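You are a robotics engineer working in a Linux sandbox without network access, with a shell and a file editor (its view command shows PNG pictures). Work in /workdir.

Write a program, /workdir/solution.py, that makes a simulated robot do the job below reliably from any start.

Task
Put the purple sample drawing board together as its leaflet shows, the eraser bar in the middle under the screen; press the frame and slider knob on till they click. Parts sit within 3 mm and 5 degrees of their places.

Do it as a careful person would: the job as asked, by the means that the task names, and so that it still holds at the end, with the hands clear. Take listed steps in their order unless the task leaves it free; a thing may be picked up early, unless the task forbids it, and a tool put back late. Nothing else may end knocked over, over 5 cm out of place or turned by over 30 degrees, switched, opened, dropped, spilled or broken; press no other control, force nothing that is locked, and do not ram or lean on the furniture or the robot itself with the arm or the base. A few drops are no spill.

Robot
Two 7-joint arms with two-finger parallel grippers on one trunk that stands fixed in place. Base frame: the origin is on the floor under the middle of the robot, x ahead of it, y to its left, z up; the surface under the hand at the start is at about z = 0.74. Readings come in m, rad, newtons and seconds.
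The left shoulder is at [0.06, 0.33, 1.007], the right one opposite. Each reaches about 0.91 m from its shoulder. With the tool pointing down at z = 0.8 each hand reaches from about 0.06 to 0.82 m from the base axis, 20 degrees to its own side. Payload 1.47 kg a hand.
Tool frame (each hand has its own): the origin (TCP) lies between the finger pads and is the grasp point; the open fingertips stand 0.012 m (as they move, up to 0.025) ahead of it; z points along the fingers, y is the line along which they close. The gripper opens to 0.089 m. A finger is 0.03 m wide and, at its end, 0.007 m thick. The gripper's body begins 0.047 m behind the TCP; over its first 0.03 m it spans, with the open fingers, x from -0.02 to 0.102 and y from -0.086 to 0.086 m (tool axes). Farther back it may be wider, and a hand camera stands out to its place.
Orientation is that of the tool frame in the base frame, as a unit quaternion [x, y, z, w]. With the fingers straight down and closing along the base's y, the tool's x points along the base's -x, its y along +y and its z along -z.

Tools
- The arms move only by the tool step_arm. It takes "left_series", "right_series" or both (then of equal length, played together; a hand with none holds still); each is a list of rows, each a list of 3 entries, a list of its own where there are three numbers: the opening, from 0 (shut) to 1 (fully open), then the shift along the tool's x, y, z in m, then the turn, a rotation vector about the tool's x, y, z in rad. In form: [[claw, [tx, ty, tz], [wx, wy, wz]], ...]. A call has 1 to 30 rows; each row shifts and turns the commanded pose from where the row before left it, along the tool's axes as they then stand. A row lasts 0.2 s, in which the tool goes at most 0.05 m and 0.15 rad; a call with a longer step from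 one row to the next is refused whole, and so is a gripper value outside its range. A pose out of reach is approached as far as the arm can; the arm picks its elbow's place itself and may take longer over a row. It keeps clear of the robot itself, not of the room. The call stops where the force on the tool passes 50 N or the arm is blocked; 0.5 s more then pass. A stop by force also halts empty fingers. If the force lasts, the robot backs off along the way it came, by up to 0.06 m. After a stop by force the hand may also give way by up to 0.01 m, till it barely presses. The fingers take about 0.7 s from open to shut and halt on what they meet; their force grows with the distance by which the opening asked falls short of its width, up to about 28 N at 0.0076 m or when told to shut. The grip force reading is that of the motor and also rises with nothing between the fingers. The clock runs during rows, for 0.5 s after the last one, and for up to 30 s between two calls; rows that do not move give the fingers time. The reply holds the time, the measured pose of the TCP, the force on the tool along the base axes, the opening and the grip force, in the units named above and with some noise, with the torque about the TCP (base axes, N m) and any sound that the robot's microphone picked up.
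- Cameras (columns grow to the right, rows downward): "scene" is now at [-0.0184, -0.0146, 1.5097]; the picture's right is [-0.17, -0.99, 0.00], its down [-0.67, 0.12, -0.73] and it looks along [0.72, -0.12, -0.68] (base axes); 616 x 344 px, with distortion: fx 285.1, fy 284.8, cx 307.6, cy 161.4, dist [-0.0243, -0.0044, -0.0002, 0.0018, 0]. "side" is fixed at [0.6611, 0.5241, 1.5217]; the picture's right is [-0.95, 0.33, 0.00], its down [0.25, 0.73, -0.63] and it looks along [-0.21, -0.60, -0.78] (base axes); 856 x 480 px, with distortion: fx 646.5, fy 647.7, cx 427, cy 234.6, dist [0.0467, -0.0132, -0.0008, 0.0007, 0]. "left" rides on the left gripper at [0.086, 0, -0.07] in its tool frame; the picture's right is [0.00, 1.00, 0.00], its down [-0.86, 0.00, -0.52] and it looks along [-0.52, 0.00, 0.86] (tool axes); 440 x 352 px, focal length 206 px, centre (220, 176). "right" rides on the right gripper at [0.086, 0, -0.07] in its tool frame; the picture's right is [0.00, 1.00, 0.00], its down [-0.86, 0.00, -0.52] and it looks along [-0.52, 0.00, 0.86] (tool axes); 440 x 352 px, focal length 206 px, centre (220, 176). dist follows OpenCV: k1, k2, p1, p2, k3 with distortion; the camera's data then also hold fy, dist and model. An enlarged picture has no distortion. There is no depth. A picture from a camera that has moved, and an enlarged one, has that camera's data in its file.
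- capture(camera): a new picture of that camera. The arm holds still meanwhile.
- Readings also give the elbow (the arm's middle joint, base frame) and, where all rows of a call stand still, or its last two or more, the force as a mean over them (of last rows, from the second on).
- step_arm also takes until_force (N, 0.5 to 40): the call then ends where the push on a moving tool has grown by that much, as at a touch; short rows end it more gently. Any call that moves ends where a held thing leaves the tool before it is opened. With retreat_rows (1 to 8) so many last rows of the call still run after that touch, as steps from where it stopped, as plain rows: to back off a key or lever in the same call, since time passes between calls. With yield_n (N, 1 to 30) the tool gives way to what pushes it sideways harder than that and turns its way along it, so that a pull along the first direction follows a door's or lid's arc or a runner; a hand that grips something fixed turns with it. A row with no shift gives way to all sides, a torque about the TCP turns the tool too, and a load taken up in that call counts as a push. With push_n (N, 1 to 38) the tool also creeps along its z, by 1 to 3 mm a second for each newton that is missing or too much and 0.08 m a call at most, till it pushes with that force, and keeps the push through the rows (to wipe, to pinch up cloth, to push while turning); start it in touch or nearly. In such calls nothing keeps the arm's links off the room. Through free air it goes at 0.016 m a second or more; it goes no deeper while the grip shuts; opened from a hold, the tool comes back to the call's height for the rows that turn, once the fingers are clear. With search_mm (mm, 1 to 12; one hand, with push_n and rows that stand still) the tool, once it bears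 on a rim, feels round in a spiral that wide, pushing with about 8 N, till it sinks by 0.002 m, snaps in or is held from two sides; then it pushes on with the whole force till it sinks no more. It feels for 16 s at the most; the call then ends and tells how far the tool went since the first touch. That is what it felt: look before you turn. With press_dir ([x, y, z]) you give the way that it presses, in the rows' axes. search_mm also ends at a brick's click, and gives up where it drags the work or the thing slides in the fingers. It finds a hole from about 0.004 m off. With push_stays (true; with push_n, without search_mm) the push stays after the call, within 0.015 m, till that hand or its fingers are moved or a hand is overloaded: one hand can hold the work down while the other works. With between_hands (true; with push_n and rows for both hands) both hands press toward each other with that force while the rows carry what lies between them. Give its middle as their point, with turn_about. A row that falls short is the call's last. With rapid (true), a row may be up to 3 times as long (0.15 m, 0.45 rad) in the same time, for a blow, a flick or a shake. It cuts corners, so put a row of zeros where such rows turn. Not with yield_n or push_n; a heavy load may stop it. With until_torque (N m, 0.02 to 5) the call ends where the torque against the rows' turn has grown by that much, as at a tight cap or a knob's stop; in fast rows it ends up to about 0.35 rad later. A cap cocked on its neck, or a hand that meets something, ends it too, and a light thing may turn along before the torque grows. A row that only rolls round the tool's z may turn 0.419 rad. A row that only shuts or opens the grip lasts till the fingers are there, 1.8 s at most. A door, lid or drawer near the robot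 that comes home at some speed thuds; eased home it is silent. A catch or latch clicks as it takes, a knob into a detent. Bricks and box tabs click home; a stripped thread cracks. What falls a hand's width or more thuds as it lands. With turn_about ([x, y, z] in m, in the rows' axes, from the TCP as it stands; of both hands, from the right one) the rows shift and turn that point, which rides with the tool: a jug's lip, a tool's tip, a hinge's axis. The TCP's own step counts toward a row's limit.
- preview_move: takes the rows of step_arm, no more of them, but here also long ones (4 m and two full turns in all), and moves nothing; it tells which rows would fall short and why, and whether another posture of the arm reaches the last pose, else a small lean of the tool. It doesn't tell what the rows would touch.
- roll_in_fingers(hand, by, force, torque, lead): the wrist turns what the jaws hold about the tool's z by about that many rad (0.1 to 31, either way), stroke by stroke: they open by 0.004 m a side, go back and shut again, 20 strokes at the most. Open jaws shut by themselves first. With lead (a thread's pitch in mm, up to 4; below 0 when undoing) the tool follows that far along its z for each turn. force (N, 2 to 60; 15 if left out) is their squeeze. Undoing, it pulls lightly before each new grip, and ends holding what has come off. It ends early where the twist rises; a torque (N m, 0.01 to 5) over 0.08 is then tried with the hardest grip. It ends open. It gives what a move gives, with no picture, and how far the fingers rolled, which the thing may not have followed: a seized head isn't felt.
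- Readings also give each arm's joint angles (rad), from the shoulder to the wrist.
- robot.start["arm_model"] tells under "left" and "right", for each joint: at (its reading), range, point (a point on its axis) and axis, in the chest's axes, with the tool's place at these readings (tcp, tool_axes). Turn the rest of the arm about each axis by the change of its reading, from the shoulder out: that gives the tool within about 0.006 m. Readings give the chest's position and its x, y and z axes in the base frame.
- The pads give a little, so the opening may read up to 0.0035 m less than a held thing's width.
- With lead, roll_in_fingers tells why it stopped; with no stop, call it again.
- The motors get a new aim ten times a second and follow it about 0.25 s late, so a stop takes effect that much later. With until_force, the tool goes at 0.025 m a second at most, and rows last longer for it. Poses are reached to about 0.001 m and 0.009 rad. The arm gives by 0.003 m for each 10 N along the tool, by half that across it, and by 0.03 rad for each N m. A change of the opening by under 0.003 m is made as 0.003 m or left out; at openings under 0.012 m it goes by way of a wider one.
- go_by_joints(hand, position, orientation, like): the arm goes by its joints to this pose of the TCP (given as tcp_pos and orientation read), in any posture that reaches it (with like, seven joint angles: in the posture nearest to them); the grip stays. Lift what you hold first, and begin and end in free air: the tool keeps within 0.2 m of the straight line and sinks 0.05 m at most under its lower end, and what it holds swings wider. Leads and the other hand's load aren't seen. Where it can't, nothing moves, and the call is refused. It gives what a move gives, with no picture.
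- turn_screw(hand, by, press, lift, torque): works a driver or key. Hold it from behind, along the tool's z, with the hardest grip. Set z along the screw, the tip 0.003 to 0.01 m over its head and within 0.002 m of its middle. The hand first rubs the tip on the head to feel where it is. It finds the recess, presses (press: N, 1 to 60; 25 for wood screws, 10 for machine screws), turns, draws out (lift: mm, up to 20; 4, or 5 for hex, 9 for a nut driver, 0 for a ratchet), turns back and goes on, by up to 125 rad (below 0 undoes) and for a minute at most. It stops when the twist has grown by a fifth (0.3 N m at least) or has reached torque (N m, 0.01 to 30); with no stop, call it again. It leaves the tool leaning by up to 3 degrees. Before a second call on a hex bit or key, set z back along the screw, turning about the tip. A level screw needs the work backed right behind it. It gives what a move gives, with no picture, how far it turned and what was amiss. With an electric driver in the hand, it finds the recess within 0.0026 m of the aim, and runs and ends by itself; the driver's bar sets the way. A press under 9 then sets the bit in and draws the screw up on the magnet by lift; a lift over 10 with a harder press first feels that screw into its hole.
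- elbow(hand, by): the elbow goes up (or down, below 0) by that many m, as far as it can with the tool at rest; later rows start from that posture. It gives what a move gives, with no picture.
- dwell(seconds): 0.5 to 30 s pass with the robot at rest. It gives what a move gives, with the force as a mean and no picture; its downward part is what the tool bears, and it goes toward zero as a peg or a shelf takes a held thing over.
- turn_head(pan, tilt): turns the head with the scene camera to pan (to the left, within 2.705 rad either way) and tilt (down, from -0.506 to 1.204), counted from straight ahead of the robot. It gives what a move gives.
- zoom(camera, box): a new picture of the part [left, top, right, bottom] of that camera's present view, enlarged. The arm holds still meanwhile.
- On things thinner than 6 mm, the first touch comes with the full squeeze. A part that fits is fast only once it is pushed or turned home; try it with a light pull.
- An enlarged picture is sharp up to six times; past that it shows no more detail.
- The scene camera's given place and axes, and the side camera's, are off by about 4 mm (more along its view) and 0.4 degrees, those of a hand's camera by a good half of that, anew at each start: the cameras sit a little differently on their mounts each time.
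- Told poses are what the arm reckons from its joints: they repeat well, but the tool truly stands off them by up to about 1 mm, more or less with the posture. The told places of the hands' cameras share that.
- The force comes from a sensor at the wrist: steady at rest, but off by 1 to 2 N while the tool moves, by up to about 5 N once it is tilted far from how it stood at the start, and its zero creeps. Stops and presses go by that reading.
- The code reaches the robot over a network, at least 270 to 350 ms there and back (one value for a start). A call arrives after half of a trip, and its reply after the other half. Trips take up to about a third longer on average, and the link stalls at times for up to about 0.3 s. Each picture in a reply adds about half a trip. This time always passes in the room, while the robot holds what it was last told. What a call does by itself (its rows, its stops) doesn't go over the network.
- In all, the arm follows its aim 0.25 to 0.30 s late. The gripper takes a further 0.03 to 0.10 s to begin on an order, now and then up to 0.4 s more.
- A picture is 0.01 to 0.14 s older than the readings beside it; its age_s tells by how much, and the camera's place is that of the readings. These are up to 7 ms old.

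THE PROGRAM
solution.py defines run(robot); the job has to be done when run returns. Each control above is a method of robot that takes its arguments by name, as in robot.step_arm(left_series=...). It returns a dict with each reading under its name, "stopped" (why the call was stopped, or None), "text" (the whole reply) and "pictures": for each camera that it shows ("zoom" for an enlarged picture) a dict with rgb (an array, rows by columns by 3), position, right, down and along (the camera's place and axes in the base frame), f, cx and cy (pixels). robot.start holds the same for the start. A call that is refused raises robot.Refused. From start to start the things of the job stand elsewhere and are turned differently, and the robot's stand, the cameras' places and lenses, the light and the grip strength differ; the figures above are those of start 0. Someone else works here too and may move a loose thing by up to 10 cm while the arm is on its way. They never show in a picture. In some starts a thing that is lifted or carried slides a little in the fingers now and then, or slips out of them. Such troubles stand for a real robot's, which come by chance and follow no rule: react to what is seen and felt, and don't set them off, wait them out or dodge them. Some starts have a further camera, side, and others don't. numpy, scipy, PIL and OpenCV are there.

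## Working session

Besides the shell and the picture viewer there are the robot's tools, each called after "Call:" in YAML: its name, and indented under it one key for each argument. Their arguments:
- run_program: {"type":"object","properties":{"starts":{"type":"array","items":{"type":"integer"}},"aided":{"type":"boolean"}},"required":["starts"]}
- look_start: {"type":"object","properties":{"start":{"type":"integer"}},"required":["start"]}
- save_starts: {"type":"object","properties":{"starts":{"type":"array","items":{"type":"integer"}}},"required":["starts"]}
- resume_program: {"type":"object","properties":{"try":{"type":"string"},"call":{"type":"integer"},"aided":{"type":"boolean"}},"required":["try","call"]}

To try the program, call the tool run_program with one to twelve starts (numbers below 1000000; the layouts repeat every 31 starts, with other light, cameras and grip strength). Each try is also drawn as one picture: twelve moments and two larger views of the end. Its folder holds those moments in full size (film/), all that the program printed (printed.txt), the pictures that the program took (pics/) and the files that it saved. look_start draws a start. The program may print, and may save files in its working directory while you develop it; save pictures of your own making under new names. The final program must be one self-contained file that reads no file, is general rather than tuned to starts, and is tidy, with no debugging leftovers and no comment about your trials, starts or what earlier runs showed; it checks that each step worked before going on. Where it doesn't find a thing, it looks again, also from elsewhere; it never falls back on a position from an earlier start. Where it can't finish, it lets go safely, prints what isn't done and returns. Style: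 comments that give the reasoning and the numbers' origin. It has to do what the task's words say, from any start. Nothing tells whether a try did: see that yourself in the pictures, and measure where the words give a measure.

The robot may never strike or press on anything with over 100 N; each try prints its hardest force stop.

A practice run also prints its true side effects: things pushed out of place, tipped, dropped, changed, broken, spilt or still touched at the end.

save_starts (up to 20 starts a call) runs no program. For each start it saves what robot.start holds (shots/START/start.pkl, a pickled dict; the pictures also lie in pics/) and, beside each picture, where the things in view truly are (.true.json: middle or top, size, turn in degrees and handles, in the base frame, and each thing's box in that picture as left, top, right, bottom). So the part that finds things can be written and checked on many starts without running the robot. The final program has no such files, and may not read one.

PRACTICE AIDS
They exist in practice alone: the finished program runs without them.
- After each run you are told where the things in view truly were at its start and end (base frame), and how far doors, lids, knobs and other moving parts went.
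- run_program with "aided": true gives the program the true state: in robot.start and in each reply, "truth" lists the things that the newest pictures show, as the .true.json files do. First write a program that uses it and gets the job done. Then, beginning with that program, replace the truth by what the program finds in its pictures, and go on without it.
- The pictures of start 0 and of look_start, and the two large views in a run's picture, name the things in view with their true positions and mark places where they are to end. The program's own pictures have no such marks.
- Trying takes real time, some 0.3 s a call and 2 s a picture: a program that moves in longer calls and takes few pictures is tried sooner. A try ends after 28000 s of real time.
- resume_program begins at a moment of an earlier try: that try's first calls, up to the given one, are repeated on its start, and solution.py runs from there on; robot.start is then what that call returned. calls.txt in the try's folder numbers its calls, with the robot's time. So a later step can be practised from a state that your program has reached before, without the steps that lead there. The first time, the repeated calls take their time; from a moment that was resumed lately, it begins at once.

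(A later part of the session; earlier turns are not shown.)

```bash
cd /workdir && cat build.sh && wc -l src/*.py && cat src/h_job.py
```

```text
#!/bin/bash
cd /workdir
cat src/[a-y]_*.py > solution.py
[ "$1" = dev ] && cat src/z_dev.py >> solution.py
python3 -m py_compile solution.py && wc -l solution.py
   85 src/a_geom.py
  148 src/b_parts.py
   88 src/c_vision.py
  292 src/d_fit.py
  280 src/e_arm.py
  170 src/f_table.py
  221 src/g_plan.py
  538 src/h_job.py
   88 src/z_dev.py
 1910 total


# ---------------------------------------------------------------------------------------------
# The job
# ---------------------------------------------------------------------------------------------

TRIES = 6  # for each part
SWINGS = [(-35, 35), (-75, 30), (-30, 75)]  # degrees round a part: each try looks from other sides

# How a held part may have moved in the fingers. One picture tells little about depth, so the
# freer a move, the better it has to fit. Each is: that handicap, the spread in the hand's level
# axes, and the moves (ahead, down, spin) from which fits begin; all in mm and degrees.
SLIDES = [(0, down, 0) for down in (0, 2, 4, 6, 8)]
SLIPS = [(0, (0.4, 0.4, 0.2, 0.3, 0.3, 1), [(0, 0, 0)]),
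         (0.06, (0.4, 0.4, 0.2, 0.3, 0.3, 1), [(-1.3, 0, 0), (1.3, 0, 0)]),
         (0.15, (0.1, 0.3, 1, 0.2, 0.5, 1), SLIDES),
         (0.15, (0.4, 0.4, 0.4, 0.3, 0.5, 5), [(0, 0, spin) for spin in (-20, -10, 10, 20)]),
         (0.25, (0.8, 0.3, 1, 1.6, 4, 1), SLIDES),
         (0.33, (1.5, 0.8, 1.5, 2, 6, 6), list(itertools.product((-3, 0, 3), (0, 4), (-10, 0, 10))))]


class Job:
    def __init__(self, robot):
        self.link = Link(robot)
        self.arms = [Arm(self.link, side) for side in ("left", "right")]
        self.table = Table()
        self.head_error = np.zeros(3)  # what puts the head camera's places on those of the hands
        self.shunned = []  # tool poses at which a grip failed
        self.doubts = collections.defaultdict(list)  # by part: (point, weight) where a close look failed
        self.clicked = set()
        self.presses = collections.Counter()
        self.load = None  # (part, its pose in the tool frame) while one is held
        self.case_measured = False
        self.setbacks = 0  # how often the present step has failed

    def too_poor(self, fit, needed, leniency=0.06):
        """After each failure with a part, a somewhat poorer fit has to do.

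        Where it is shaded, a fallen eraser bar is as grey as the table and shows no edge.
        """
        return fit.score < (needed - leniency * self.setbacks) * (0.7 if fit.look is FALLEN_ERASER else 1)

    # -- getting about

    def handiest(self, point):
        return min(self.arms, key=lambda arm: length(arm.shoulder - point) + 0.1 * arm.parked)

    def travel(self, arm, goal):
        """Brings the arm to the goal in its usual posture, with the other one out of the way."""
        for other in self.arms:
            if other is not arm and not other.parked:
                self.park(other)
        if arm.parked:
            arm.swing_to(arm.ready_for(goal))
        self.cross(arm, goal)
        if arm.contorted:
            note("contorted", arm.reading("joint angles"))
            self.cross(arm, arm.ready_for(goal))
            arm.swing_to(arm.aim)
            self.cross(arm, goal)

    def cross(self, arm, goal):
        """Goes up, across and down, clear of all that is known, to the goal or as low over it as is safe."""
        body, margin, carried = skin(gripper(max(arm.gap, arm.opening))), 20 * MM, None
        if self.load:
            carried, held = self.load
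            body, margin = np.vstack([body, carry(held, carried.hull_points)]), 10 * MM
        relief = self.table.relief(without=carried).widened(10 * MM)
        way = np.array([arm.aim] + arm.route(arm.aim, goal, stride=0.01))
        safe = way[:, 2, 3] + margin - relief.headroom(way, body)
        corners = [shifted(T, UP * max(safe.max() - T[2, 3], 0)) for T in (arm.aim, goal)]
        end = shifted(goal, UP * max(safe[-1] - goal[2, 3], 0))
        if corners[0][2, 3] > arm.aim[2, 3] + MM:
            arm.rise(corners[0][2, 3] - arm.aim[2, 3])
        if corners[1][2, 3] > end[2, 3] + MM:
            arm.go(corners[1], within=4 * MM)
        arm.go(end)

    def park(self, arm):
        """Beside its shoulder a hand is clear of the other arm and of the head camera's view."""
        place = np.array([0.33, 0.56 * arm.sign, 0.98])
        if arm.aim[2, 3] < 0.86:
            arm.rise(0.87 - arm.aim[2, 3])
        arm.go(pose(place, pointing_down(arm.heading(place) - 0.6 * arm.sign)), within=0.01)
        if arm.contorted:  # an elbow that leans inward would hide the table from the head
            arm.swing_to(arm.aim)
        arm.parked = True

    def views_of(self, arm, point, size, swings, lean=10):
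        views = []
        for swing in swings:
            self.travel(arm, arm.viewpoint(point, swing * DEG, max(0.19, 0.85 * size), lean))
            views.append(arm.look(point, size))
        return views

    # -- finding things

    def overview(self):
        """The table as the head camera sees it, in four enlarged pictures."""
        for arm in self.arms:
            if not arm.parked:
                self.park(arm)
        self.link("turn_head", pan=0, tilt=0.9)
        whole = self.link("capture", camera="scene")["pictures"]["scene"]
        uv = View.of(whole).project([(x, y, TABLE) for x in (0.3, 0.95) for y in (-0.56, 0.54)])
        columns, rows = np.linspace(uv.min(0), uv.max(0), 3).T
        tiles = [self.link("zoom", camera="scene", box=[columns[i] - 3, rows[k] - 3, columns[i + 1] + 3, rows[k + 1] + 3])
                 ["pictures"]["zoom"] for i in (0, 1) for k in (0, 1)]
        view = evenly_lit(stitched(tiles, table_grey(whole)))
        view.camera = shifted(view.camera, self.head_error)
        return Overview(view)

    def survey(self):
        """Finds the case, the loose parts and all else on the table anew."""
        overview, table = self.overview(), self.table
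        known = table.poses.get(CASE)
        guesses = [T for _, T in overview.sightings(CASE, Relief())[:1]] + [known] * (known is not None)
        if not guesses:
            raise Trouble("the case is not to be seen")
        seen = best_of([Fit(CASE, T, [overview.view], spread(3, 1, 1, 3), 4 * MM) for T in guesses]).T
        if known is None:
            table.place_case(seen)
        else:
            seen = seen @ pose(yaw=np.pi * (seen[:3, 0] @ known[:3, 0] < 0))  # from afar its ends look alike
            if length(carry(seen, CASE.corners) - carry(known, CASE.corners)).max() > 6 * MM:
                table.place_case(seen)
                self.case_measured = False
        self.sight_parts(overview)
        if not self.case_measured:
            self.measure_case(self.handiest(seen[:3, 3]))
            if not self.head_error.any():
                self.head_error = (table.poses[CASE] - seen)[:3, 3] * (1, 1, 0)
                overview.view.camera = shifted(overview.view.camera, self.head_error)
            self.sight_parts(overview)

    def sight_parts(self, overview):
        table = self.table
        before = {part: table.poses.pop(part, None) for part in PARTS if part not in table.seated}
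        relief = table.parts_relief()
        for part, T in before.items():
            self.sight(part, overview, relief, T)
        table.map_the_rest(overview)

    def sight(self, part, overview, relief, before=None):
        """Takes the likeliest spot. A part that was moved or has fallen lies within about 12 cm of before."""
        found = []
        for likeness, T in overview.sightings(part, relief):
            if before is not None:
                likeness -= np.clip(length(T[:2, 3] - before[:2, 3]) - 0.12, 0, 0.15)
            likeness -= sum(doubt for point, doubt in self.doubts[part] if length(T[:2, 3] - point[:2]) < 0.03)
            found.append((likeness, T))
        likeness, T = max(found, key=lambda f: f[0], default=(0, None))
        if likeness > 0.2:
            self.table.poses[part] = T

    def search(self, part):
        """Looks over the table with the hands, from both sides, for a part that the head can't see."""
        places = [self.table.middle(CASE)] + [np.array([x, y, TABLE]) for y in (0.2, -0.2) for x in (0.7, 0.45)]
        for place, swing in itertools.product(places, (-75, 75)):
            view, = self.views_of(self.handiest(place), place, 0.33, [swing])
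            self.sight(part, Overview(view), self.table.parts_relief())
            if part in self.table.poses:
                return
        raise Trouble("it is not to be seen")

    def measure_case(self, arm):
        """Three views from round the case show where it is, and how the camera sits on the hand."""
        table, first = self.table, arm.mount is None
        self.case_measured = False
        views = self.views_of(arm, table.middle(CASE), 0.28, (50 * arm.sign, 0, -50 * arm.sign))
        fit = recognise_case(views, table.poses[CASE], table.parts_relief(without=CASE).widened(2 * MM), first)
        if fit is None or self.too_poor(fit, 0.65, leniency=0.03):
            raise Trouble("the case is not where it was")
        if first:
            arm.mount = fit.mount
        table.place_case(fit.T)
        self.case_measured = True

    def refit_case(self, views, relief):
        """The case as these views show it: a part in them then shares the camera's errors.

        The case is light, so a finger or a part that rubs on it may have pushed it along.
        """
        relief, best = relief.widened(2 * MM), None
        for across, yaw, reach in (0.8, 0.25, 2), (3, 1.5, 6), (6, 3, 12):
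            fit = Fit(CASE, self.table.poses[CASE], views, spread(across, 4, 2, yaw) * FLAT_ON_TABLE, reach * MM, relief)
            best = fit if best is None or fit.score > best.score + 0.05 else best
            if best.score > 0.88:
                break
        if self.too_poor(best, 0.66, leniency=0.03):
            self.case_measured = False
            raise Trouble("the case is not where it was")
        self.table.place_case(best.T)
        for view, sway in zip(views, best.sways):
            view.camera, view.sway = shifted(view.camera, sway), 0.1 * MM

    def seat(self, part):
        """Where the part belongs. The knob belongs on the eraser's peg, wherever that has slid."""
        case = self.table.poses[CASE]
        seat = SEATS[part].T.copy()
        if part is KNOB:
            seat[:2, 3] = carry(inverse(case) @ self.table.poses[ERASER], PEG)[:2]
        return case @ seat

    def near_seat(self, part):
        return length(self.table.middle(part) - carry(self.seat(part), part.middle)) < 20 * MM

    def misplacement(self, part):
        """How far the part is from its seat: (aside, above), both at its worst corner."""
        T = self.table.poses[part]
        corners = part.corners * ((0, 0, 1) if part.turns == ROUND else (1, 0, 0) if part is STYLUS else 1)
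        errors = min((carry(T, corners) - carry(seat, corners) for seat in part.twins(self.seat(part))),
                     key=lambda e: length(e).max())
        note(f"aside {length(errors[:, :2]).max() / MM:.2f} above {errors[:, 2].max() / MM:.2f}")
        return length(errors[:, :2]).max(), errors[:, 2].max()

    def locate(self, arm, part):
        """Measures the part, however it lies, in two views from near by."""
        table, point = self.table, self.table.middle(part)
        if arm.mount is None:
            self.measure_case(arm)
        at_home = part in table.seated or self.near_seat(part)
        swings = sorted(SWINGS[self.setbacks % len(SWINGS)],
                        key=lambda s: abs(s * DEG - arm.twist(yaw_of(arm.aim), arm.aim[:3, 3])))
        size = max(2 * part.radius + 45 * MM, 0.13 * at_home)
        views = self.views_of(arm, point, size, swings)
        if at_home:
            self.refit_case(views, table.parts_relief(without=CASE))
        guesses = [table.poses[part]]
        if at_home:
            seat = min(part.twins(self.seat(part)), key=lambda T: length(offset(T, guesses[0])[3:]))
            slides = range(-40, 41, 4) if part is ERASER and SCREEN in table.seated else [0]
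            guesses += [seat @ pose((x * MM, 0, 0)) for x in slides]
        relief = table.parts_relief(without=part).widened(1 * MM)
        fit = recognise(part, views, guesses, relief)
        if fit.score < 0.55 or fit.count < 60:
            self.doubts[part].append((point, 0.3))
            raise Trouble("it is not where it seemed to be")

        # Two views tell nothing of the height of edges that run from one camera to the other.
        if tilt_of(fit.T) > 8 * DEG and not at_home:
            views += self.views_of(arm, carry(fit.T, part.middle), size, [0], lean=45)
            ends = [fit.T, fit.T @ pose(yaw=np.pi)][:2 if part is ERASER else 1]  # its peg may have been hidden
            fit = recognise(part, views, ends, relief)

        if self.too_poor(fit, 0.78):  # right fits score 0.85 and more, those on a wrong edge 0.7
            self.doubts[part].append((point, 0.1))
            raise Trouble("it can't be made out clearly")
        table.poses[part] = fit.T

        # That a thing stands level, or on the table, is known better than it can be seen.
        if tilt_of(table.poses[part]) < 15 * DEG:
            level = pose(table.middle(part), yaw=yaw_of(table.poses[part])) @ pose(-part.middle)
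            standing = part.resting(level, TABLE)
            T, up = (standing, 0.15) if abs(level[2, 3] - standing[2, 3]) < 2.5 * MM else (level, 1.5)
            upright = Fit(part, T, views, spread(1.5, up, 0.02, 1.5), 2 * MM, relief)
            if upright.score > fit.score - (0.15 if part.radius < 25 * MM else 0.05):
                table.poses[part] = upright.T

    # -- handling them

    def grasp(self, part, plan):
        arm, hold, table = plan.arm, plan.hold, self.table
        if not np.isfinite(plan.cost):
            raise Trouble("no grip reaches it")
        if arm.mount is None:
            self.measure_case(arm)
        self.travel(arm, shifted(table.poses[part] @ plan.grip, UP * 20 * MM))
        # It may have been moved meanwhile, and this posture has its own small errors.
        view = arm.look(table.middle(part), 2 * part.radius + 15 * MM)
        fit = Fit(part, table.poses[part], [view], spread(1, 0.3, 0.2, 1), 3 * MM, table.parts_relief(part).widened(1 * MM))
        if self.too_poor(fit, 0.68):
            raise Trouble("it is no longer where it was")
        table.poses[part] = fit.T
        grip = fit.T @ plan.grip
        self.shunned.append(grip)
        arm.opening = hold.opening
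        arm.go(shifted(grip, UP * (arm.aim[2, 3] - grip[2, 3])), within=0.9 * MM)
        touched = arm.lower(arm.aim[2, 3] - grip[2, 3])
        if touched and arm.tool[2, 3] > grip[2, 3] + 1.2 * MM:
            raise Trouble("the fingers met something on the way down")
        arm.go(shifted(grip, UP * 0.7 * MM * touched), within=0.8 * MM)
        arm.open_to(0)
        if not -3.5 * MM < arm.gap - hold.width < 2 * MM:  # the pads give by up to 3.5 mm
            arm.open_to(max(hold.opening, arm.gap + 5 * MM))
            raise Trouble("the fingers did not close on it")
        self.shunned.pop()
        # Closing has brought the part to the middle between the pads.
        self.load = part, shifted(inverse(arm.tool) @ fit.T, (0, (inverse(grip) @ arm.tool)[1, 3], 0))

    def look_at_load(self, arm):
        part, held = self.load
        view = arm.look(carry(arm.tool @ held, part.middle), max(2 * part.radius + 10 * MM, 0.11))
        view.untinted = 0.45  # so close over the case, glossy sides take on its colour
        return view

    def refit_load(self, arm, view):
        """Measures the held part. It is mostly as it was taken, but it may have slid or turned."""
        part, held = self.load
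        axes, fit, merit = turn(UP * lean_and_yaw(arm.tool)[1]), None, -1
        for handicap, unsure, moves in SLIPS:
            guesses = [nudged(arm.tool @ held, np.r_[axes @ (ahead, 0, -down) * MM, UP * spin * DEG])
                       for ahead, down, spin in moves]
            best = best_of([Fit(part, T, [view], np.repeat([MM, DEG], 3) * unsure,
                                (1.5 if handicap < 0.1 else 2.5) * MM, axes=axes) for T in guesses])
            if best.score - handicap > merit:
                fit, merit = best, best.score - handicap
            if fit.score > 0.85:
                break
        note("load", fit.score, merit)
        if self.too_poor(fit, 0.5):
            raise Trouble("it is not in the fingers as it was")
        self.load = part, inverse(arm.tool) @ fit.T
        view.in_front += [(fit.T, faces) for faces in part.faces]
        return fit.T

    def align(self, arm, twin, height):
        """Brings the held part straight over its seat, by pictures that show it and the case."""
        part = self.load[0]
        for _ in range(3):
            view = self.look_at_load(arm)
            T = self.refit_load(arm, view)
            self.refit_case([view], self.table.parts_relief(without=(CASE, part)))
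            goal = shifted(self.seat(part) @ twin, UP * height)
            error = carry(T, part.corners) - carry(goal, part.corners)
            note(f"align: {length(error[:, :2]).max() / MM:.2f} {abs(error[:, 2]).max() / MM:.2f}")
            goal = goal @ inverse(self.load[1])
            if length(error).max() < 2.5 * MM:
                break
            arm.go(shifted(goal, UP * max(arm.aim[2, 3] - goal[2, 3], 0)))
            if arm.aim[2, 3] - goal[2, 3] > 0.5 * MM and arm.lower(arm.aim[2, 3] - goal[2, 3], gently=2 * MM):
                raise Trouble("it met something over its place")
        arm.settle(goal, carry(self.load[1], part.corners))

    def insert(self, part, plan):
        arm, seat = plan.arm, SEATS[part]
        twin = inverse(self.seat(part)) @ plan.target
        twin[:3, 3] = 0
        self.travel(arm, shifted(plan.target, UP * (seat.entry + 10 * MM)) @ inverse(self.load[1]))

        def missing():
            return (arm.tool @ self.load[1] - self.seat(part))[2, 3]

        for attempt in range(4):
            self.align(arm, twin, seat.entry + 2 * MM)
            arm.lower(missing() + 0.5 * MM, gently=1)
            note(f"down: missing {missing() / MM:.1f}")
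            if missing() > seat.stuck and attempt:
                inward = -turn(UP * arm.heading(arm.aim[:3, 3]))[:, 0]
                way = arm.aim[:3, :3].T @ (0.47 * inward - UP)
                arm.play([arm.aim], push_n=8, search_mm=3, press_dir=(way / length(way)).tolist())
                note(f"searched: missing {missing() / MM:.1f}")
            if missing() < seat.stuck:
                break
            arm.rise(seat.entry + 3 * MM - missing())
        else:
            raise Trouble("it does not go in")
        self.let_go(arm)
        self.table.poses[part] = self.seat(part) @ twin

    def let_go(self, arm):
        part, held = self.load
        self.table.poses[part], self.load = arm.tool @ held, None
        arm.rise(0.7 * MM)  # fingers that bear on the case would drag it along as they open
        arm.open_to(arm.gap + 5 * MM)
        arm.rise(25 * MM)
        arm.open_to(FULLY_OPEN)

    def set_down(self, arm, target):
        """Feels its way down from above the height of the case and its parts, which may have been moved."""
        tool = target @ inverse(self.load[1])
        self.travel(arm, shifted(tool, UP * 40 * MM))
        arm.lower(arm.aim[2, 3] - tool[2, 3] + 1.5 * MM, gently=10 * MM)
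        self.let_go(arm)

    def has_clicked(self, part):
        """A click that is heard while the frame or the knob is being put on is that part's."""
        if self.link.clicks and part in PUSHES:
            self.clicked.add(part)
        self.link.clicks = 0
        return part in self.clicked

    def press_home(self, part):
        plan = Planner(self.table, self.arms, part, PUSHES).in_place()
        if not np.isfinite(plan.cost):
            raise Trouble("the fingertips can't get at it")
        arm, tool = plan.arm, plan.target @ plan.grip
        self.travel(arm, shifted(tool, UP * 20 * MM))
        arm.open_to(plan.hold.opening)
        arm.go(shifted(tool, UP * 6 * MM))
        arm.press(13 * MM)
        self.presses[part] += 1
        arm.rise(20 * MM)
        arm.open_to(FULLY_OPEN)

    def find_peg(self):
        """The eraser bar may have slid. A knob that stands level over the slot is on its peg."""
        table = self.table
        x, y, z = (inverse(table.poses[CASE] @ SEATS[KNOB].T) @ table.poses[KNOB])[:3, 3]
        if abs(x) < 42 * MM and abs(y) < 3 * MM and abs(z) < 4 * MM and tilt_of(table.poses[KNOB]) < 10 * DEG:
            table.poses[ERASER] = self.seat(ERASER) @ pose((x, 0, 0))
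        elif not self.near_seat(KNOB):  # else it hides the peg
            self.locate(self.handiest(table.middle(ERASER)), ERASER)

    def centre_slider(self):
        """The eraser bar runs lightly, so it may have left the middle. The knob slides it back."""
        table = self.table
        for _ in range(4):
            case = table.poses[CASE]
            away = case[:3, 0] * (inverse(case) @ table.poses[KNOB])[0, 3]
            table.poses[ERASER] = shifted(self.seat(ERASER), away)
            note(f"slider {length(away) / MM:.1f}")
            if length(away) < 1.3 * MM:  # the bar's play adds up to 1.2 mm at its middle
                return
            plan = Planner(table, self.arms, KNOB).in_place()
            self.grasp(KNOB, plan)
            plan.arm.play(plan.arm.route(plan.arm.aim, shifted(plan.arm.aim, -away), stride=3 * MM), until_force=10)
            self.let_go(plan.arm)
            table.poses[ERASER] = self.seat(ERASER)
            self.locate(plan.arm, KNOB)
        raise Trouble("the slider does not stay in the middle")

    def install(self, part):
        table = self.table
        if part not in table.poses:
            self.search(part)
        arm = self.handiest(table.middle(part))
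        for _ in range(8):  # righting, staging, putting in and pressing take a round each
            self.locate(arm, part)
            if part is KNOB:
                self.find_peg()
            aside, above = self.misplacement(part)
            if part in PUSHES:
                # Before its click it stands 1.5 mm high.
                fast = self.has_clicked(part) or self.presses[part] > 1 and above < 0.7 * MM
                in_place = abs(above) < 4 * MM and (aside < 5 * MM or fast)
            else:
                # The height of a small, round part is seen less well; but on a rim it stands 5 mm high.
                fast = in_place = aside < 2 * MM and above < (1.5 if part in (ERASER, SCREEN) else 3.2) * MM
            if in_place and fast:
                table.seated.append(part)
                return
            if in_place:
                self.press_home(part)
                continue
            tilt = tilt_of(table.poses[part])
            if part in HANDLES and tilt > 50 * DEG:
                hold = Wing() if part is ERASER and tilt > 135 * DEG else Lift(table.poses[part], *HANDLES[part])
                plan = Planner(table, self.arms, part, {part: [hold]}).righting(self.shunned)
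            else:
                plan = Planner(table, self.arms, part).plan(self.seat(part), self.shunned)
            self.grasp(part, plan)
            arm = plan.arm
            arm.rise(15 * MM)
            if plan.staged:
                self.set_down(arm, plan.target)
            else:
                self.insert(part, plan)
        raise Trouble("it does not sit")

    def inspect(self):
        """A last look at the parts that the later steps could have disturbed."""
        table = self.table
        for part in (*STAMPS, KNOB):
            table.seated.remove(part)
            self.locate(self.handiest(table.middle(part)), part)
            if part is not KNOB and max(self.misplacement(part)) > 3.2 * MM:
                raise Trouble(f"the {part.name} has left its place")
            table.seated.append(part)
        self.centre_slider()

    def recover(self):
        """Puts down what is still held, and leaves both hands open and off the table."""
        for arm in self.arms:
            if arm.parked:
                continue
            arm.aim = arm.tool
            if self.load and arm.gap > 3 * MM and self.has_clicked(self.load[0]):
                self.let_go(arm)
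            elif self.load and arm.gap > 3 * MM:
                part, held = self.load
                arm.rise(20 * MM)
                spot = Planner(self.table, self.arms, part).free_spots(arm.tool)[0]
                stops = np.array([part.resting(pose(spot, turn(UP * yaw * DEG) @ (arm.tool @ held)[:3, :3]), TABLE)
                                  for yaw in (0, -30, 30, -60, 60, -90, 90)])
                self.set_down(arm, stops[np.argmin(arm.strain(stops @ inverse(held)) + 0.1 * np.arange(7))])
            elif self.load:  # it has fallen, so the survey should expect it about here
                self.table.poses[self.load[0]] = self.load[0].resting(arm.tool @ self.load[1], TABLE)
            self.load = None
            if arm.opening < FULLY_OPEN:
                arm.open_to(max(arm.opening, arm.gap + 5 * MM))
                arm.rise(30 * MM)
                arm.open_to(FULLY_OPEN)

    def do(self):
        """Works through the leaflet. Returns whether all is done and has been inspected."""
        failures, surveyed = collections.Counter(), False
        while max(failures.values(), default=0) < TRIES:
            part = next((part for part in PARTS if part not in self.table.seated), None)
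            self.setbacks = failures[part]
            try:
                if not surveyed:
                    self.recover()
                    self.survey()
                    surveyed = True
                if part is None:
                    self.inspect()
                    return True
                self.install(part)
            except Trouble as trouble:
                print(f"{part.name if part else 'last look'}: {trouble}")
                failures[part] += 1
                surveyed = False
        return False

    def withdraw(self):
        try:
            self.recover()
        except Trouble:  # there is no way to a free spot, so it is put down where it is
            for arm in self.arms:
                if self.load and not arm.parked:
                    arm.aim = arm.tool
                    arm.lower(arm.aim[2, 3] - TABLE)
                    self.let_go(arm)
        for arm in self.arms:
            if not arm.parked:
                self.park(arm)


def run(robot):
    job = Job(robot)
    done = job.do()
    try:
        job.withdraw()
    except Trouble as trouble:
        print(f"The hands could not be withdrawn: {trouble}")
    undone = [part.name for part in PARTS if part not in job.table.seated]
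    print("The drawing board is put together." if done else f"Not done: {', '.join(undone) or 'centring the slider'}.")
```

```bash
cd /workdir && cat src/g_plan.py src/f_table.py
```

```text
# ---------------------------------------------------------------------------------------------
# Where each part belongs, and how to take it there
# ---------------------------------------------------------------------------------------------

class Seat:
    """A part's place in the case (mm).

    entry: how far above it the part meets the rim. stuck: a part that stops higher above it than
    this has not gone in. drop: from how far above it the part may be let go, because the fingers
    don't fit into its hollow.
    """

    def __init__(self, position, entry, stuck, yaw=0.0, drop=0.0):
        self.T = pose(np.array(position) * MM, yaw=yaw)
        self.entry, self.stuck, self.drop = entry * MM, stuck * MM, drop * MM


SEATS = {ERASER: Seat((0, -13, 5.2), 14.8, 6),
         SCREEN: Seat((0, 8, 12), 8, 6.8, drop=6),
         STAMPS[0]: Seat((-96, 33, 13), 7, 4.8),
         STAMPS[1]: Seat((-96, -1, 13), 7, 4.8),
         STAMPS[2]: Seat((-96, -36, 13), 7, 4.8),
         FRAME: Seat((0, 8, 12.8), 7.2, 5.5),
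         KNOB: Seat((0, -52, 21.7), 7.5, 5),
         STYLUS: Seat((96, -1.4, 20), 5.5, 4.8, yaw=np.pi / 2, drop=3.6)}
PEG = np.array([0, -39, 20]) * MM  # the part of the eraser bar that takes the knob


class Hold:
    """All the grips on one spot of a part: poses of the tool in the part's frame, with costs.

    The pads close on width, may reach down to the height lowest and bear up to the height top
    (mm). Pitching or rolling the tool lengthens the arm's reach but leaves less of the pads on the
    part. best: how far ahead of the pads' middle the spot should be; ahead, the camera sees more.
    """

    def __init__(self, spot, width, lowest, top, yaws, best=0, cost=0.0, rolls=(0,)):
        self.width, self.opening = width * MM, (width + 9) * MM
        self.skin = skin(gripper(self.width, self.opening))
        self.release_skin = skin(gripper(self.width, self.width + 4 * MM))
        grips, costs = [], []
        for pitch, roll, ahead in itertools.product([*PITCHES, *STEEP_PITCHES], np.array(rolls) * DEG, (-11, -6, 0, 7)):
            rise = (PAD + ahead * np.sign(pitch)) * abs(np.sin(pitch))
            depth = top - lowest - rise
            for yaw in yaws if depth > max(1.5, 0.35 * (top - lowest)) else ():
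                R = pointing_down(yaw * DEG, pitch) @ turn([roll, 0, 0])
                point = np.r_[spot, lowest + rise - 0.2 * width * abs(roll)] * MM
                grips.append(pose(point - R @ (ahead * MM, 0, tip_reach(self.width)), R))
                costs.append(cost + abs(pitch) / (30 * DEG) + abs(roll) / (2 * DEG)
                             + 1.5 * rise / depth + abs(ahead - best) / 16)
        self.grips, self.costs = np.array(grips), np.array(costs)


class Push:
    """Tool poses in which the fingertips, gap apart, bear on a part's top, evenly about its middle."""

    def __init__(self, gap, top, yaws):
        self.opening, self.skin = gap, skin(gripper(gap))
        grips, costs = [], []
        for pitch, yaw in itertools.product(PITCHES, yaws):
            R = pointing_down(yaw * DEG, pitch)
            lowest = (-PAD * MM * np.sign(pitch), 0, tip_reach(gap))
            grips.append(pose(UP * top * MM - R @ lowest, R))
            costs.append(abs(pitch) / (30 * DEG) + 0.5 * bool(pitch))
        self.grips, self.costs = np.array(grips), np.array(costs)


class Lift:
    """Grips across the handle of a part that has fallen over and lies at pose T.

    The handle is taken at the pads' rear corner, which is the lowest once the hand has pitched
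    forward to stand the part up.
    """

    def __init__(self, T, handle, width):
        self.width, self.opening = width * MM, (width + 9) * MM
        self.skin = skin(gripper(self.width, self.opening))
        axis = np.arctan2(T[1, 2], T[0, 2])
        yaws = np.arange(0, 360, 15 if tilt_of(T) > 165 * DEG else 180) * DEG + axis
        turns = [pointing_down(yaw, pitch * DEG) for yaw in yaws for pitch in (-10, -5, 0, 10, 20, 30)]
        spots = [(x * MM, 0, tip_reach(self.width) - 3.5 * MM) for x in (-9.5, 9.5)]
        grips = [pose(carry(T, np.array(handle) * MM) - R @ spots[int(R[:, 0] @ T[:3, 2] < -0.3)], R) for R in turns]
        self.grips, self.costs = inverse(T) @ np.array(grips), np.zeros(len(grips))


class Wing:
    """Grips with the pads' rear corner on a wing of the eraser bar, when that lies on its back.

    They close along the bar, so pitching the hand rolls it onto its side and frees its peg.
    """

    def __init__(self):
        self.width, self.opening = 5.5 * MM, 14.5 * MM
        self.skin = skin(gripper(self.width, self.opening))
        grips, corner = [], (-PAD * MM, 0, tip_reach(self.width))
        for x, y, pitch in itertools.product((-7.3, 7.3), (-41.75, 41.75), (-8, 0, 8)):
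            R = turn(UP * np.pi * (x < 0)) @ turn([0, pitch * DEG, 0])
            grips.append(pose(np.array([x, y, 4.6]) * MM - R @ corner, R))
        self.grips = np.array(grips)
        self.costs = 12 * np.abs(self.grips[:, 2, 0])  # a pitched pad reaches down to what the bar lies on


PITCHES = np.arange(-24, 41, 8) * DEG
STEEP_PITCHES = np.array([48, 56, 62]) * DEG  # good enough only for fetching a far part nearer
ALL_ROUND, ALONG_X, ALONG_Y = range(0, 360, 15), (0, 180), (90, 270)
HOLDS = {
    # The bar between flat pads can't turn; the peg serves where the bar can't be got at.
    ERASER: [Hold((0, y), 12, 1.3, 5.6, ALONG_Y, cost=abs(y) / 50) for y in (-15, 0, 15)]
    + [Hold((0, -39), 10.6, 7.5, 16, ALL_ROUND, cost=1.5), Hold((0, -39), 7, 17, 23, ALL_ROUND, cost=4)],
    # Only the screen's upper part is taken, so that the rest is in the recess when it is let go.
    SCREEN: [Hold((0, 0), 58, 2.8, 7, ALONG_X, rolls=(0, -1.5, 1.5, -3, 3, -4, 4))]
    + [Hold((x, 0), 58, 2.8, 7, ALONG_X, cost=6) for x in (-40, 40)],
    FRAME: [Hold((x, y), 22, 9, 14.5, ALONG_X, cost=abs(x) / 30) for x in (-26, 0, 26) for y in (-36, 36)]
    + [Hold((x, 0), 21, 9, 14.5, ALONG_Y, cost=2) for x in (-65.5, 65.5)],
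    KNOB: [Hold((0, 0), 21, 3, 11.5, ALL_ROUND, best=7), Hold((0, 0), 21, 7.5, 11.5, ALL_ROUND, best=7, cost=2)],
    STYLUS: [Hold((x, 0), 11, -2.8, 0, ALONG_X, cost=abs(x - 3) / 5) for x in (3, -20, 30)],
    **dict.fromkeys(STAMPS, [Hold((0, 0), 12.4, 10.5, 21, ALL_ROUND, best=7),
                             Hold((0, 0), 12.4, 15.5, 21, ALL_ROUND, best=7, cost=4)])}

# Half-open fingers splay under a push, so they are used shut or wide open. Wide open they bear
# on the frame's two long walls if they stand at a slant to it.
PUSHES = {FRAME: [Push(FULLY_OPEN, 16, [a + b for a in ALONG_X for b in (-45, -35, -25, 25, 35, 45)])],
          KNOB: [Push(0, 14.8, ALL_ROUND)]}
HANDLES = {ERASER: ((0, -39, 17), 10.6), KNOB: ((0, 0, 6.5), 21), **dict.fromkeys(STAMPS, ((0, 0, 16.5), 12.4))}

Plan = collections.namedtuple("Plan", "cost arm hold grip target staged")
STAGING_COST = 3.5  # a second carry is one more chance to slip: it has to save a poor grip


class Planner:
    """Chooses the arm and the grip, and a stop on the table if no one grip serves both ends."""

    def __init__(self, table, arms, part, holds=HOLDS):
        self.table, self.arms, self.part, self.holds = table, arms, part, holds[part]
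        self.choices = [(hold, grip) for hold in self.holds for grip in hold.grips]
        self.grip_costs = (np.concatenate([hold.costs for hold in self.holds])
                           + 0.3 * np.array([[arm.parked] for arm in arms]))
        relief = table.relief(without=part)
        self.close, self.roomy = relief.widened(1.5 * MM), relief.widened(6 * MM)

    def costs(self, poses, close, drop=0.0, releasing=False):
        """By pose of the part, arm and grip: the cost of having the hand there."""
        costs = []
        for hold in self.holds:
            tools = np.asarray(poses)[:, None] @ hold.grips
            strain = np.stack([arm.strain(tools) for arm in self.arms], 1)
            reached = np.isfinite(strain).any(1)
            points = hold.release_skin if releasing else hold.skin
            crowding = np.full(reached.shape, np.inf)
            if reached.any():
                crowding[reached] = np.where(close.headroom(tools[reached], points) + drop < 0.2 * MM, np.inf,
                                             np.clip(-self.roomy.headroom(tools[reached], points) / (5 * MM), 0, 2))
            costs.append(strain + crowding[:, None])
        return np.concatenate(costs, -1)

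    def free_spots(self, seat):
        """Places on the bare table that both hands reach, those with the least detour first."""
        room = cv2.distanceTransform((self.roomy.heights == 0).view(np.uint8), cv2.DIST_L2, 3) * MM
        spots = np.array([(x, y, TABLE) for x in np.arange(0.36, 0.62, 0.03) for y in np.arange(-0.15, 0.16, 0.03)])
        column, row = ((spots[:, :2] - Relief.CORNER) / MM).astype(int).T
        lack = np.maximum(self.part.radius + 30 * MM - room[row, column], 0)
        far = np.maximum(np.max([length(spots - arm.shoulder) for arm in self.arms], 0) - 0.66, 0)
        detour = length(spots - self.table.middle(self.part)) + length(spots - seat[:3, 3])
        return spots[np.argsort(detour + 5 * far + 30 * lack)]

    def cheapest(self, costs, targets, staged=False):
        target, arm, choice = np.unravel_index(np.argmin(costs), costs.shape)
        return Plan(costs.min(), self.arms[arm], *self.choices[choice], targets[target], staged)

    def in_place(self):
        """The cheapest Plan for getting at the part where it is."""
        poses = [self.table.poses[self.part]]
        return self.cheapest(self.costs(poses, self.close) + self.grip_costs, poses)

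    def taking(self, shunned):
        """By arm and grip: the cost of taking the part. shunned: tool poses at which that failed."""
        T, relief = self.table.poses[self.part], self.close
        if self.table.rest.clearance(np.r_[T[:2, 3], TABLE]) < 0:
            # The rest is known only as a block, so it counts no higher than what lies on it.
            lowest = carry(T, self.part.corners)[:, 2].min() - TABLE
            relief = self.table.relief(self.part, rest=max(lowest - 1.5 * MM, 0)).widened(1.5 * MM)
        costs = self.costs([T], relief)[0] + self.grip_costs
        for failed in shunned:
            costs += 3 * np.array([length(offset(T @ grip, failed) * (1, 1, 1, 0.03, 0.03, 0.03)) < 0.02
                                   for _, grip in self.choices])
        return costs

    def plan(self, seat, shunned=()):
        """The cheapest Plan for bringing the part to the pose seat."""
        part, taking = self.part, self.taking(shunned)
        seats = part.twins(seat)
        seating = self.costs(seats, self.close, SEATS[part].drop, releasing=True)
        seating[..., [grip[2, 0] > np.sin(PITCHES[-1] + DEG) for _, grip in self.choices]] = np.inf
        plans = [self.cheapest(taking + seating, seats)]
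        if plans[0].cost > STAGING_COST:
            spot = self.free_spots(seat)[0]
            stops = np.array([part.resting(pose(spot, yaw=yaw), TABLE) for yaw in np.arange(12) * 30 * DEG])
            stopping = self.costs(stops, self.close)
            onward = (stopping + seating.min(0) + self.grip_costs).min((1, 2), keepdims=True)
            plans.append(self.cheapest(taking + stopping + onward + STAGING_COST, stops, staged=True))
        return min(plans, key=lambda plan: plan.cost)

    def righting(self, shunned):
        """The Plan that leaves a fallen part as nearly upright as can be, for it to tip back by itself.

        The hand pitches outward by 56 degrees, where the wrist still clears the table. A part that
        points the wrong way for this is only put down in a better direction.
        """
        taking, plans = self.taking(shunned), []
        for spot in self.free_spots(self.table.poses[self.part])[:40:4]:
            for arm, costs in zip(self.arms, taking):
                for (hold, grip), cost in zip(self.choices, costs):
                    for swing, pitch in ((0, 56), (90, 0)) if np.isfinite(cost) else ():
                        R = pointing_down(arm.heading(spot) + swing * DEG, pitch * DEG) @ grip[:3, :3].T
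                        stop = self.part.resting(pose(spot, R), TABLE)
                        if self.roomy.headroom([stop @ grip], hold.skin) > -2 * MM:
                            total = cost + arm.strain(stop @ grip) + tilt_of(stop) / (8 * DEG)
                            plans.append(Plan(total, arm, hold, grip, stop, True))
        return min(plans, key=lambda plan: plan.cost, default=Plan(np.inf, *[None] * 5))


# ---------------------------------------------------------------------------------------------
# The table: where the parts are, and how high things stand
# ---------------------------------------------------------------------------------------------

class Relief:
    """The height above the table of whatever stands there, in cells of 1 mm."""

    CORNER = np.array([0.1, -0.8])
    SHAPE = (1600, 1100)  # rows along y, columns along x

    def __init__(self, heights=None):
        self.heights = np.zeros(self.SHAPE, np.float32) if heights is None else heights

    def fill(self, points, height):
        cells = np.round((points[:, :2] - self.CORNER) / MM * 16).astype(np.int32)
        cv2.fillPoly(self.heights, [cells], float(height), shift=4)

    def add(self, points):
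        self.fill(points[ConvexHull(points[:, :2]).vertices], points[:, 2].max() - TABLE)

    def widened(self, margin):
        return Relief(grown(self.heights, margin / MM))

    def clearance(self, points):
        """How far each point is above what stands under it."""
        column, row = np.moveaxis(((points[..., :2] - self.CORNER) / MM + 0.5).astype(int), -1, 0)
        under = self.heights[np.clip(row, 0, self.SHAPE[0] - 1), np.clip(column, 0, self.SHAPE[1] - 1)]
        return points[..., 2] - TABLE - under

    def headroom(self, poses, points):
        """The least clearance of a body, given by its points, at each of the poses."""
        return np.concatenate([
            self.clearance(points @ some[:, :3, :3].transpose(0, 2, 1) + some[:, None, :3, 3]).min(1)
            for some in np.array_split(np.asarray(poses).reshape(-1, 4, 4), 1 + len(poses) // 500)])

    def hides(self, points, eye):
        rays = (eye - points) / length(eye - points)[:, None]
        steps = np.arange(1, 50, 1.5)[:, None, None] * MM
        return (self.clearance(points + steps * rays) < -0.5 * MM).any(0)


RAIL_HEIGHT, REST_HEIGHT = 16 * MM, 20 * MM  # the wooden rest's rails, and the stops on them
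STRANGER_HEIGHT = 55 * MM  # anything else; the sign letters beside the job are 50 mm tall
LEAFLET_SLOPE = 1.5  # the leaflets lean back by about 35 degrees


def stitched(pictures, grey):
    """One view from enlarged pictures that were taken from the same place."""
    tiles = [View.of(picture, grey) for picture in pictures]
    f = tiles[0].f
    low = np.min([-t.centre * f / t.f for t in tiles], 0)
    high = np.max([(t.size - 1 - t.centre) * f / t.f for t in tiles], 0)
    rgb = np.ones((*(high - low).astype(int)[::-1], 3), np.float32)
    for t in tiles:
        to_whole = np.column_stack([np.eye(2) * f / t.f, -t.centre * f / t.f - low])
        cv2.warpAffine(t.rgb, to_whole, rgb.shape[1::-1], rgb, borderMode=cv2.BORDER_TRANSPARENT)
    return View(rgb, tiles[0].camera, f, -low)


def evenly_lit(view):
    """The view without the lamps' bright patches on the table, which would pass for white things."""
    _, saturation, value = cv2.split(view.hsv)
    bare = (saturation < 0.2) & (value > 0.7) & (value < 1.4)
    bare[:max(int(view.project((0.75, 0, TABLE))[1]), 0)] = False  # farther back stand the leaflets
    total, weight = [cv2.GaussianBlur(np.float32(image), (0, 0), 30) + 0.01 for image in (value * bare, bare)]
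    return View(view.rgb / np.maximum(total / weight, 1)[..., None], view.camera, view.f, view.centre)


def expanse(view, colour, least, longest=np.inf):
    """The mask of the large things of a colour: over least squared, and no longer than longest."""
    spots = cv2.morphologyEx(view.mask(colour).view(np.uint8), cv2.MORPH_CLOSE, disc(2))
    mask = np.zeros_like(spots)
    for contour in cv2.findContours(spots, cv2.RETR_EXTERNAL, cv2.CHAIN_APPROX_SIMPLE)[0]:
        hull = cv2.convexHull(contour)
        if cv2.contourArea(hull) > 100:
            flat = np.float32([view.on_level(uv, TABLE)[:2] for uv in hull[:, 0]])
            if cv2.contourArea(flat) > least ** 2 and max(cv2.minAreaRect(flat)[1]) < longest:
                cv2.fillConvexPoly(mask, hull, 1)
    return mask.view(bool)


class Overview:
    """A wide view of the table, with the leaflets (which show parts, too) and the rest in it."""

    def __init__(self, view):
        self.view = view
        self.leaflets = expanse(view, "white", 0.14)  # the screen is 83 mm squared
        self.rest = expanse(view, "wood", 0.1, 0.29) & ~self.leaflets  # 124 by 230 mm

    def sightings(self, part, relief):
        """(likeness, pose) for every spot that could be the part, the best first."""
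        view, found = self.view, []
        spots = [(look, light, spot) for look in part.looks for light in lights(look.colour)
                 for spot in blobs(view, look.colour, light)]
        for look, light, spot in spots:
            column, row = np.clip(spot[np.argmax(spot[:, 1])].astype(int), 0, view.size - 1)
            point = view.on_level(centroid(spot), TABLE)
            known = any(likeness > 0.85 and length(T[:2, 3] - point[:2]) < 0.04 for likeness, T in found)
            if known or self.leaflets[row, column] or not 0.2 < point[0] < 0.97:
                continue
            if not plausible(view, look, spot, point, light):
                continue
            floor = TABLE + max(RAIL_HEIGHT * self.rest[row, column], -relief.clearance(point))
            best = 0, None
            # With more turns to choose from any spot looks more like the part: hence the handicaps.
            for tilts, handicap, tried in [((0,), 0, 2), (LEANING, 0.04, 2), (FALLEN, 0.1, 6)][:1 if part is CASE else 3]:
                for shape, T in match_shape(look, [view], [spot], attitudes(look, tilts), floor)[:tried]:
                    if shape > 0.55 and best[0] < 0.85 - handicap:
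                        fit = Fit(part, T, [view], spread(3, 1, 1 + handicap * 100, 8), 6 * MM)
                        best = max(best, ((shape + fit.score) / 2 - handicap, fit.T), key=lambda b: b[0])
            if best[0] > 0.5:
                found.append(best)
        return sorted(found, key=lambda f: -f[0])


class Table:
    def __init__(self):
        self.poses = {}  # where each thing was last seen
        self.seated = []
        self.rest = Relief()
        self.strangers = Relief()

    def place_case(self, T):
        """What sits in the case goes with it."""
        for part in self.seated:
            self.poses[part] = T @ inverse(self.poses[CASE]) @ self.poses[part]
        self.poses[CASE] = T

    def middle(self, part):
        return carry(self.poses[part], part.middle)

    def parts_relief(self, without=None):
        without, relief = np.ravel(without), Relief()
        if CASE not in without and CASE in self.poses:
            relief.add(carry(self.poses[CASE], CASE.corners))
            for outline, floor in HOLLOWS:
                relief.fill(carry(self.poses[CASE], at_height(outline, 0) * MM), floor * MM)
        solids = [carry(T, solid) for part, T in self.poses.items() if part not in (CASE, *without)
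                  for solid in part.solids]
        on_top = Relief()
        for solid in sorted(solids, key=lambda s: s[:, 2].max()):
            on_top.add(solid)
        return Relief(np.maximum(relief.heights, on_top.heights))

    def relief(self, without=None, rest=REST_HEIGHT):
        return Relief(np.maximum.reduce([self.parts_relief(without).heights, self.strangers.heights,
                                         np.minimum(self.rest.heights, np.float32(rest))]))

    def map_the_rest(self, overview):
        """Gives a height to all that is neither table nor part.

        The view is laid flat on the table. That stretches each thing away from the camera, which
        errs on the safe side.
        """
        view = overview.view
        _, saturation, value = cv2.split(view.hsv)
        parts = np.any([view.cover(part.solids, T) for part, T in self.poses.items()], axis=0)
        explained = grown(parts, 7) | grown(overview.rest | overview.leaflets, 3)
        strange = ((saturation > 0.25) | (value > 1.3) | (value < 0.4)) & (explained == 0)
        x, y = np.meshgrid(*[np.arange(n) * MM + c for n, c in zip(Relief.SHAPE[::-1], Relief.CORNER)])
        uv = view.project(np.dstack([x, y, np.full_like(x, TABLE)]))
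        on_table = view.shows(uv) & (x > 0.25)  # the table's front edge is at about x = 0.22
        rest, strange, leaflets = [cv2.morphologyEx(sample(mask.view(np.uint8), uv) * on_table, cv2.MORPH_OPEN, disc(2))
                                   for mask in (overview.rest, strange, overview.leaflets)]
        behind_foot = np.cumsum(np.maximum.accumulate(leaflets, axis=1), axis=1) * MM
        self.rest = Relief(np.float32(rest * REST_HEIGHT))
        self.strangers = Relief(np.float32(np.maximum(grown(strange, 3) * STRANGER_HEIGHT,
                                                      np.minimum(LEAFLET_SLOPE * behind_foot, 0.3))))
```

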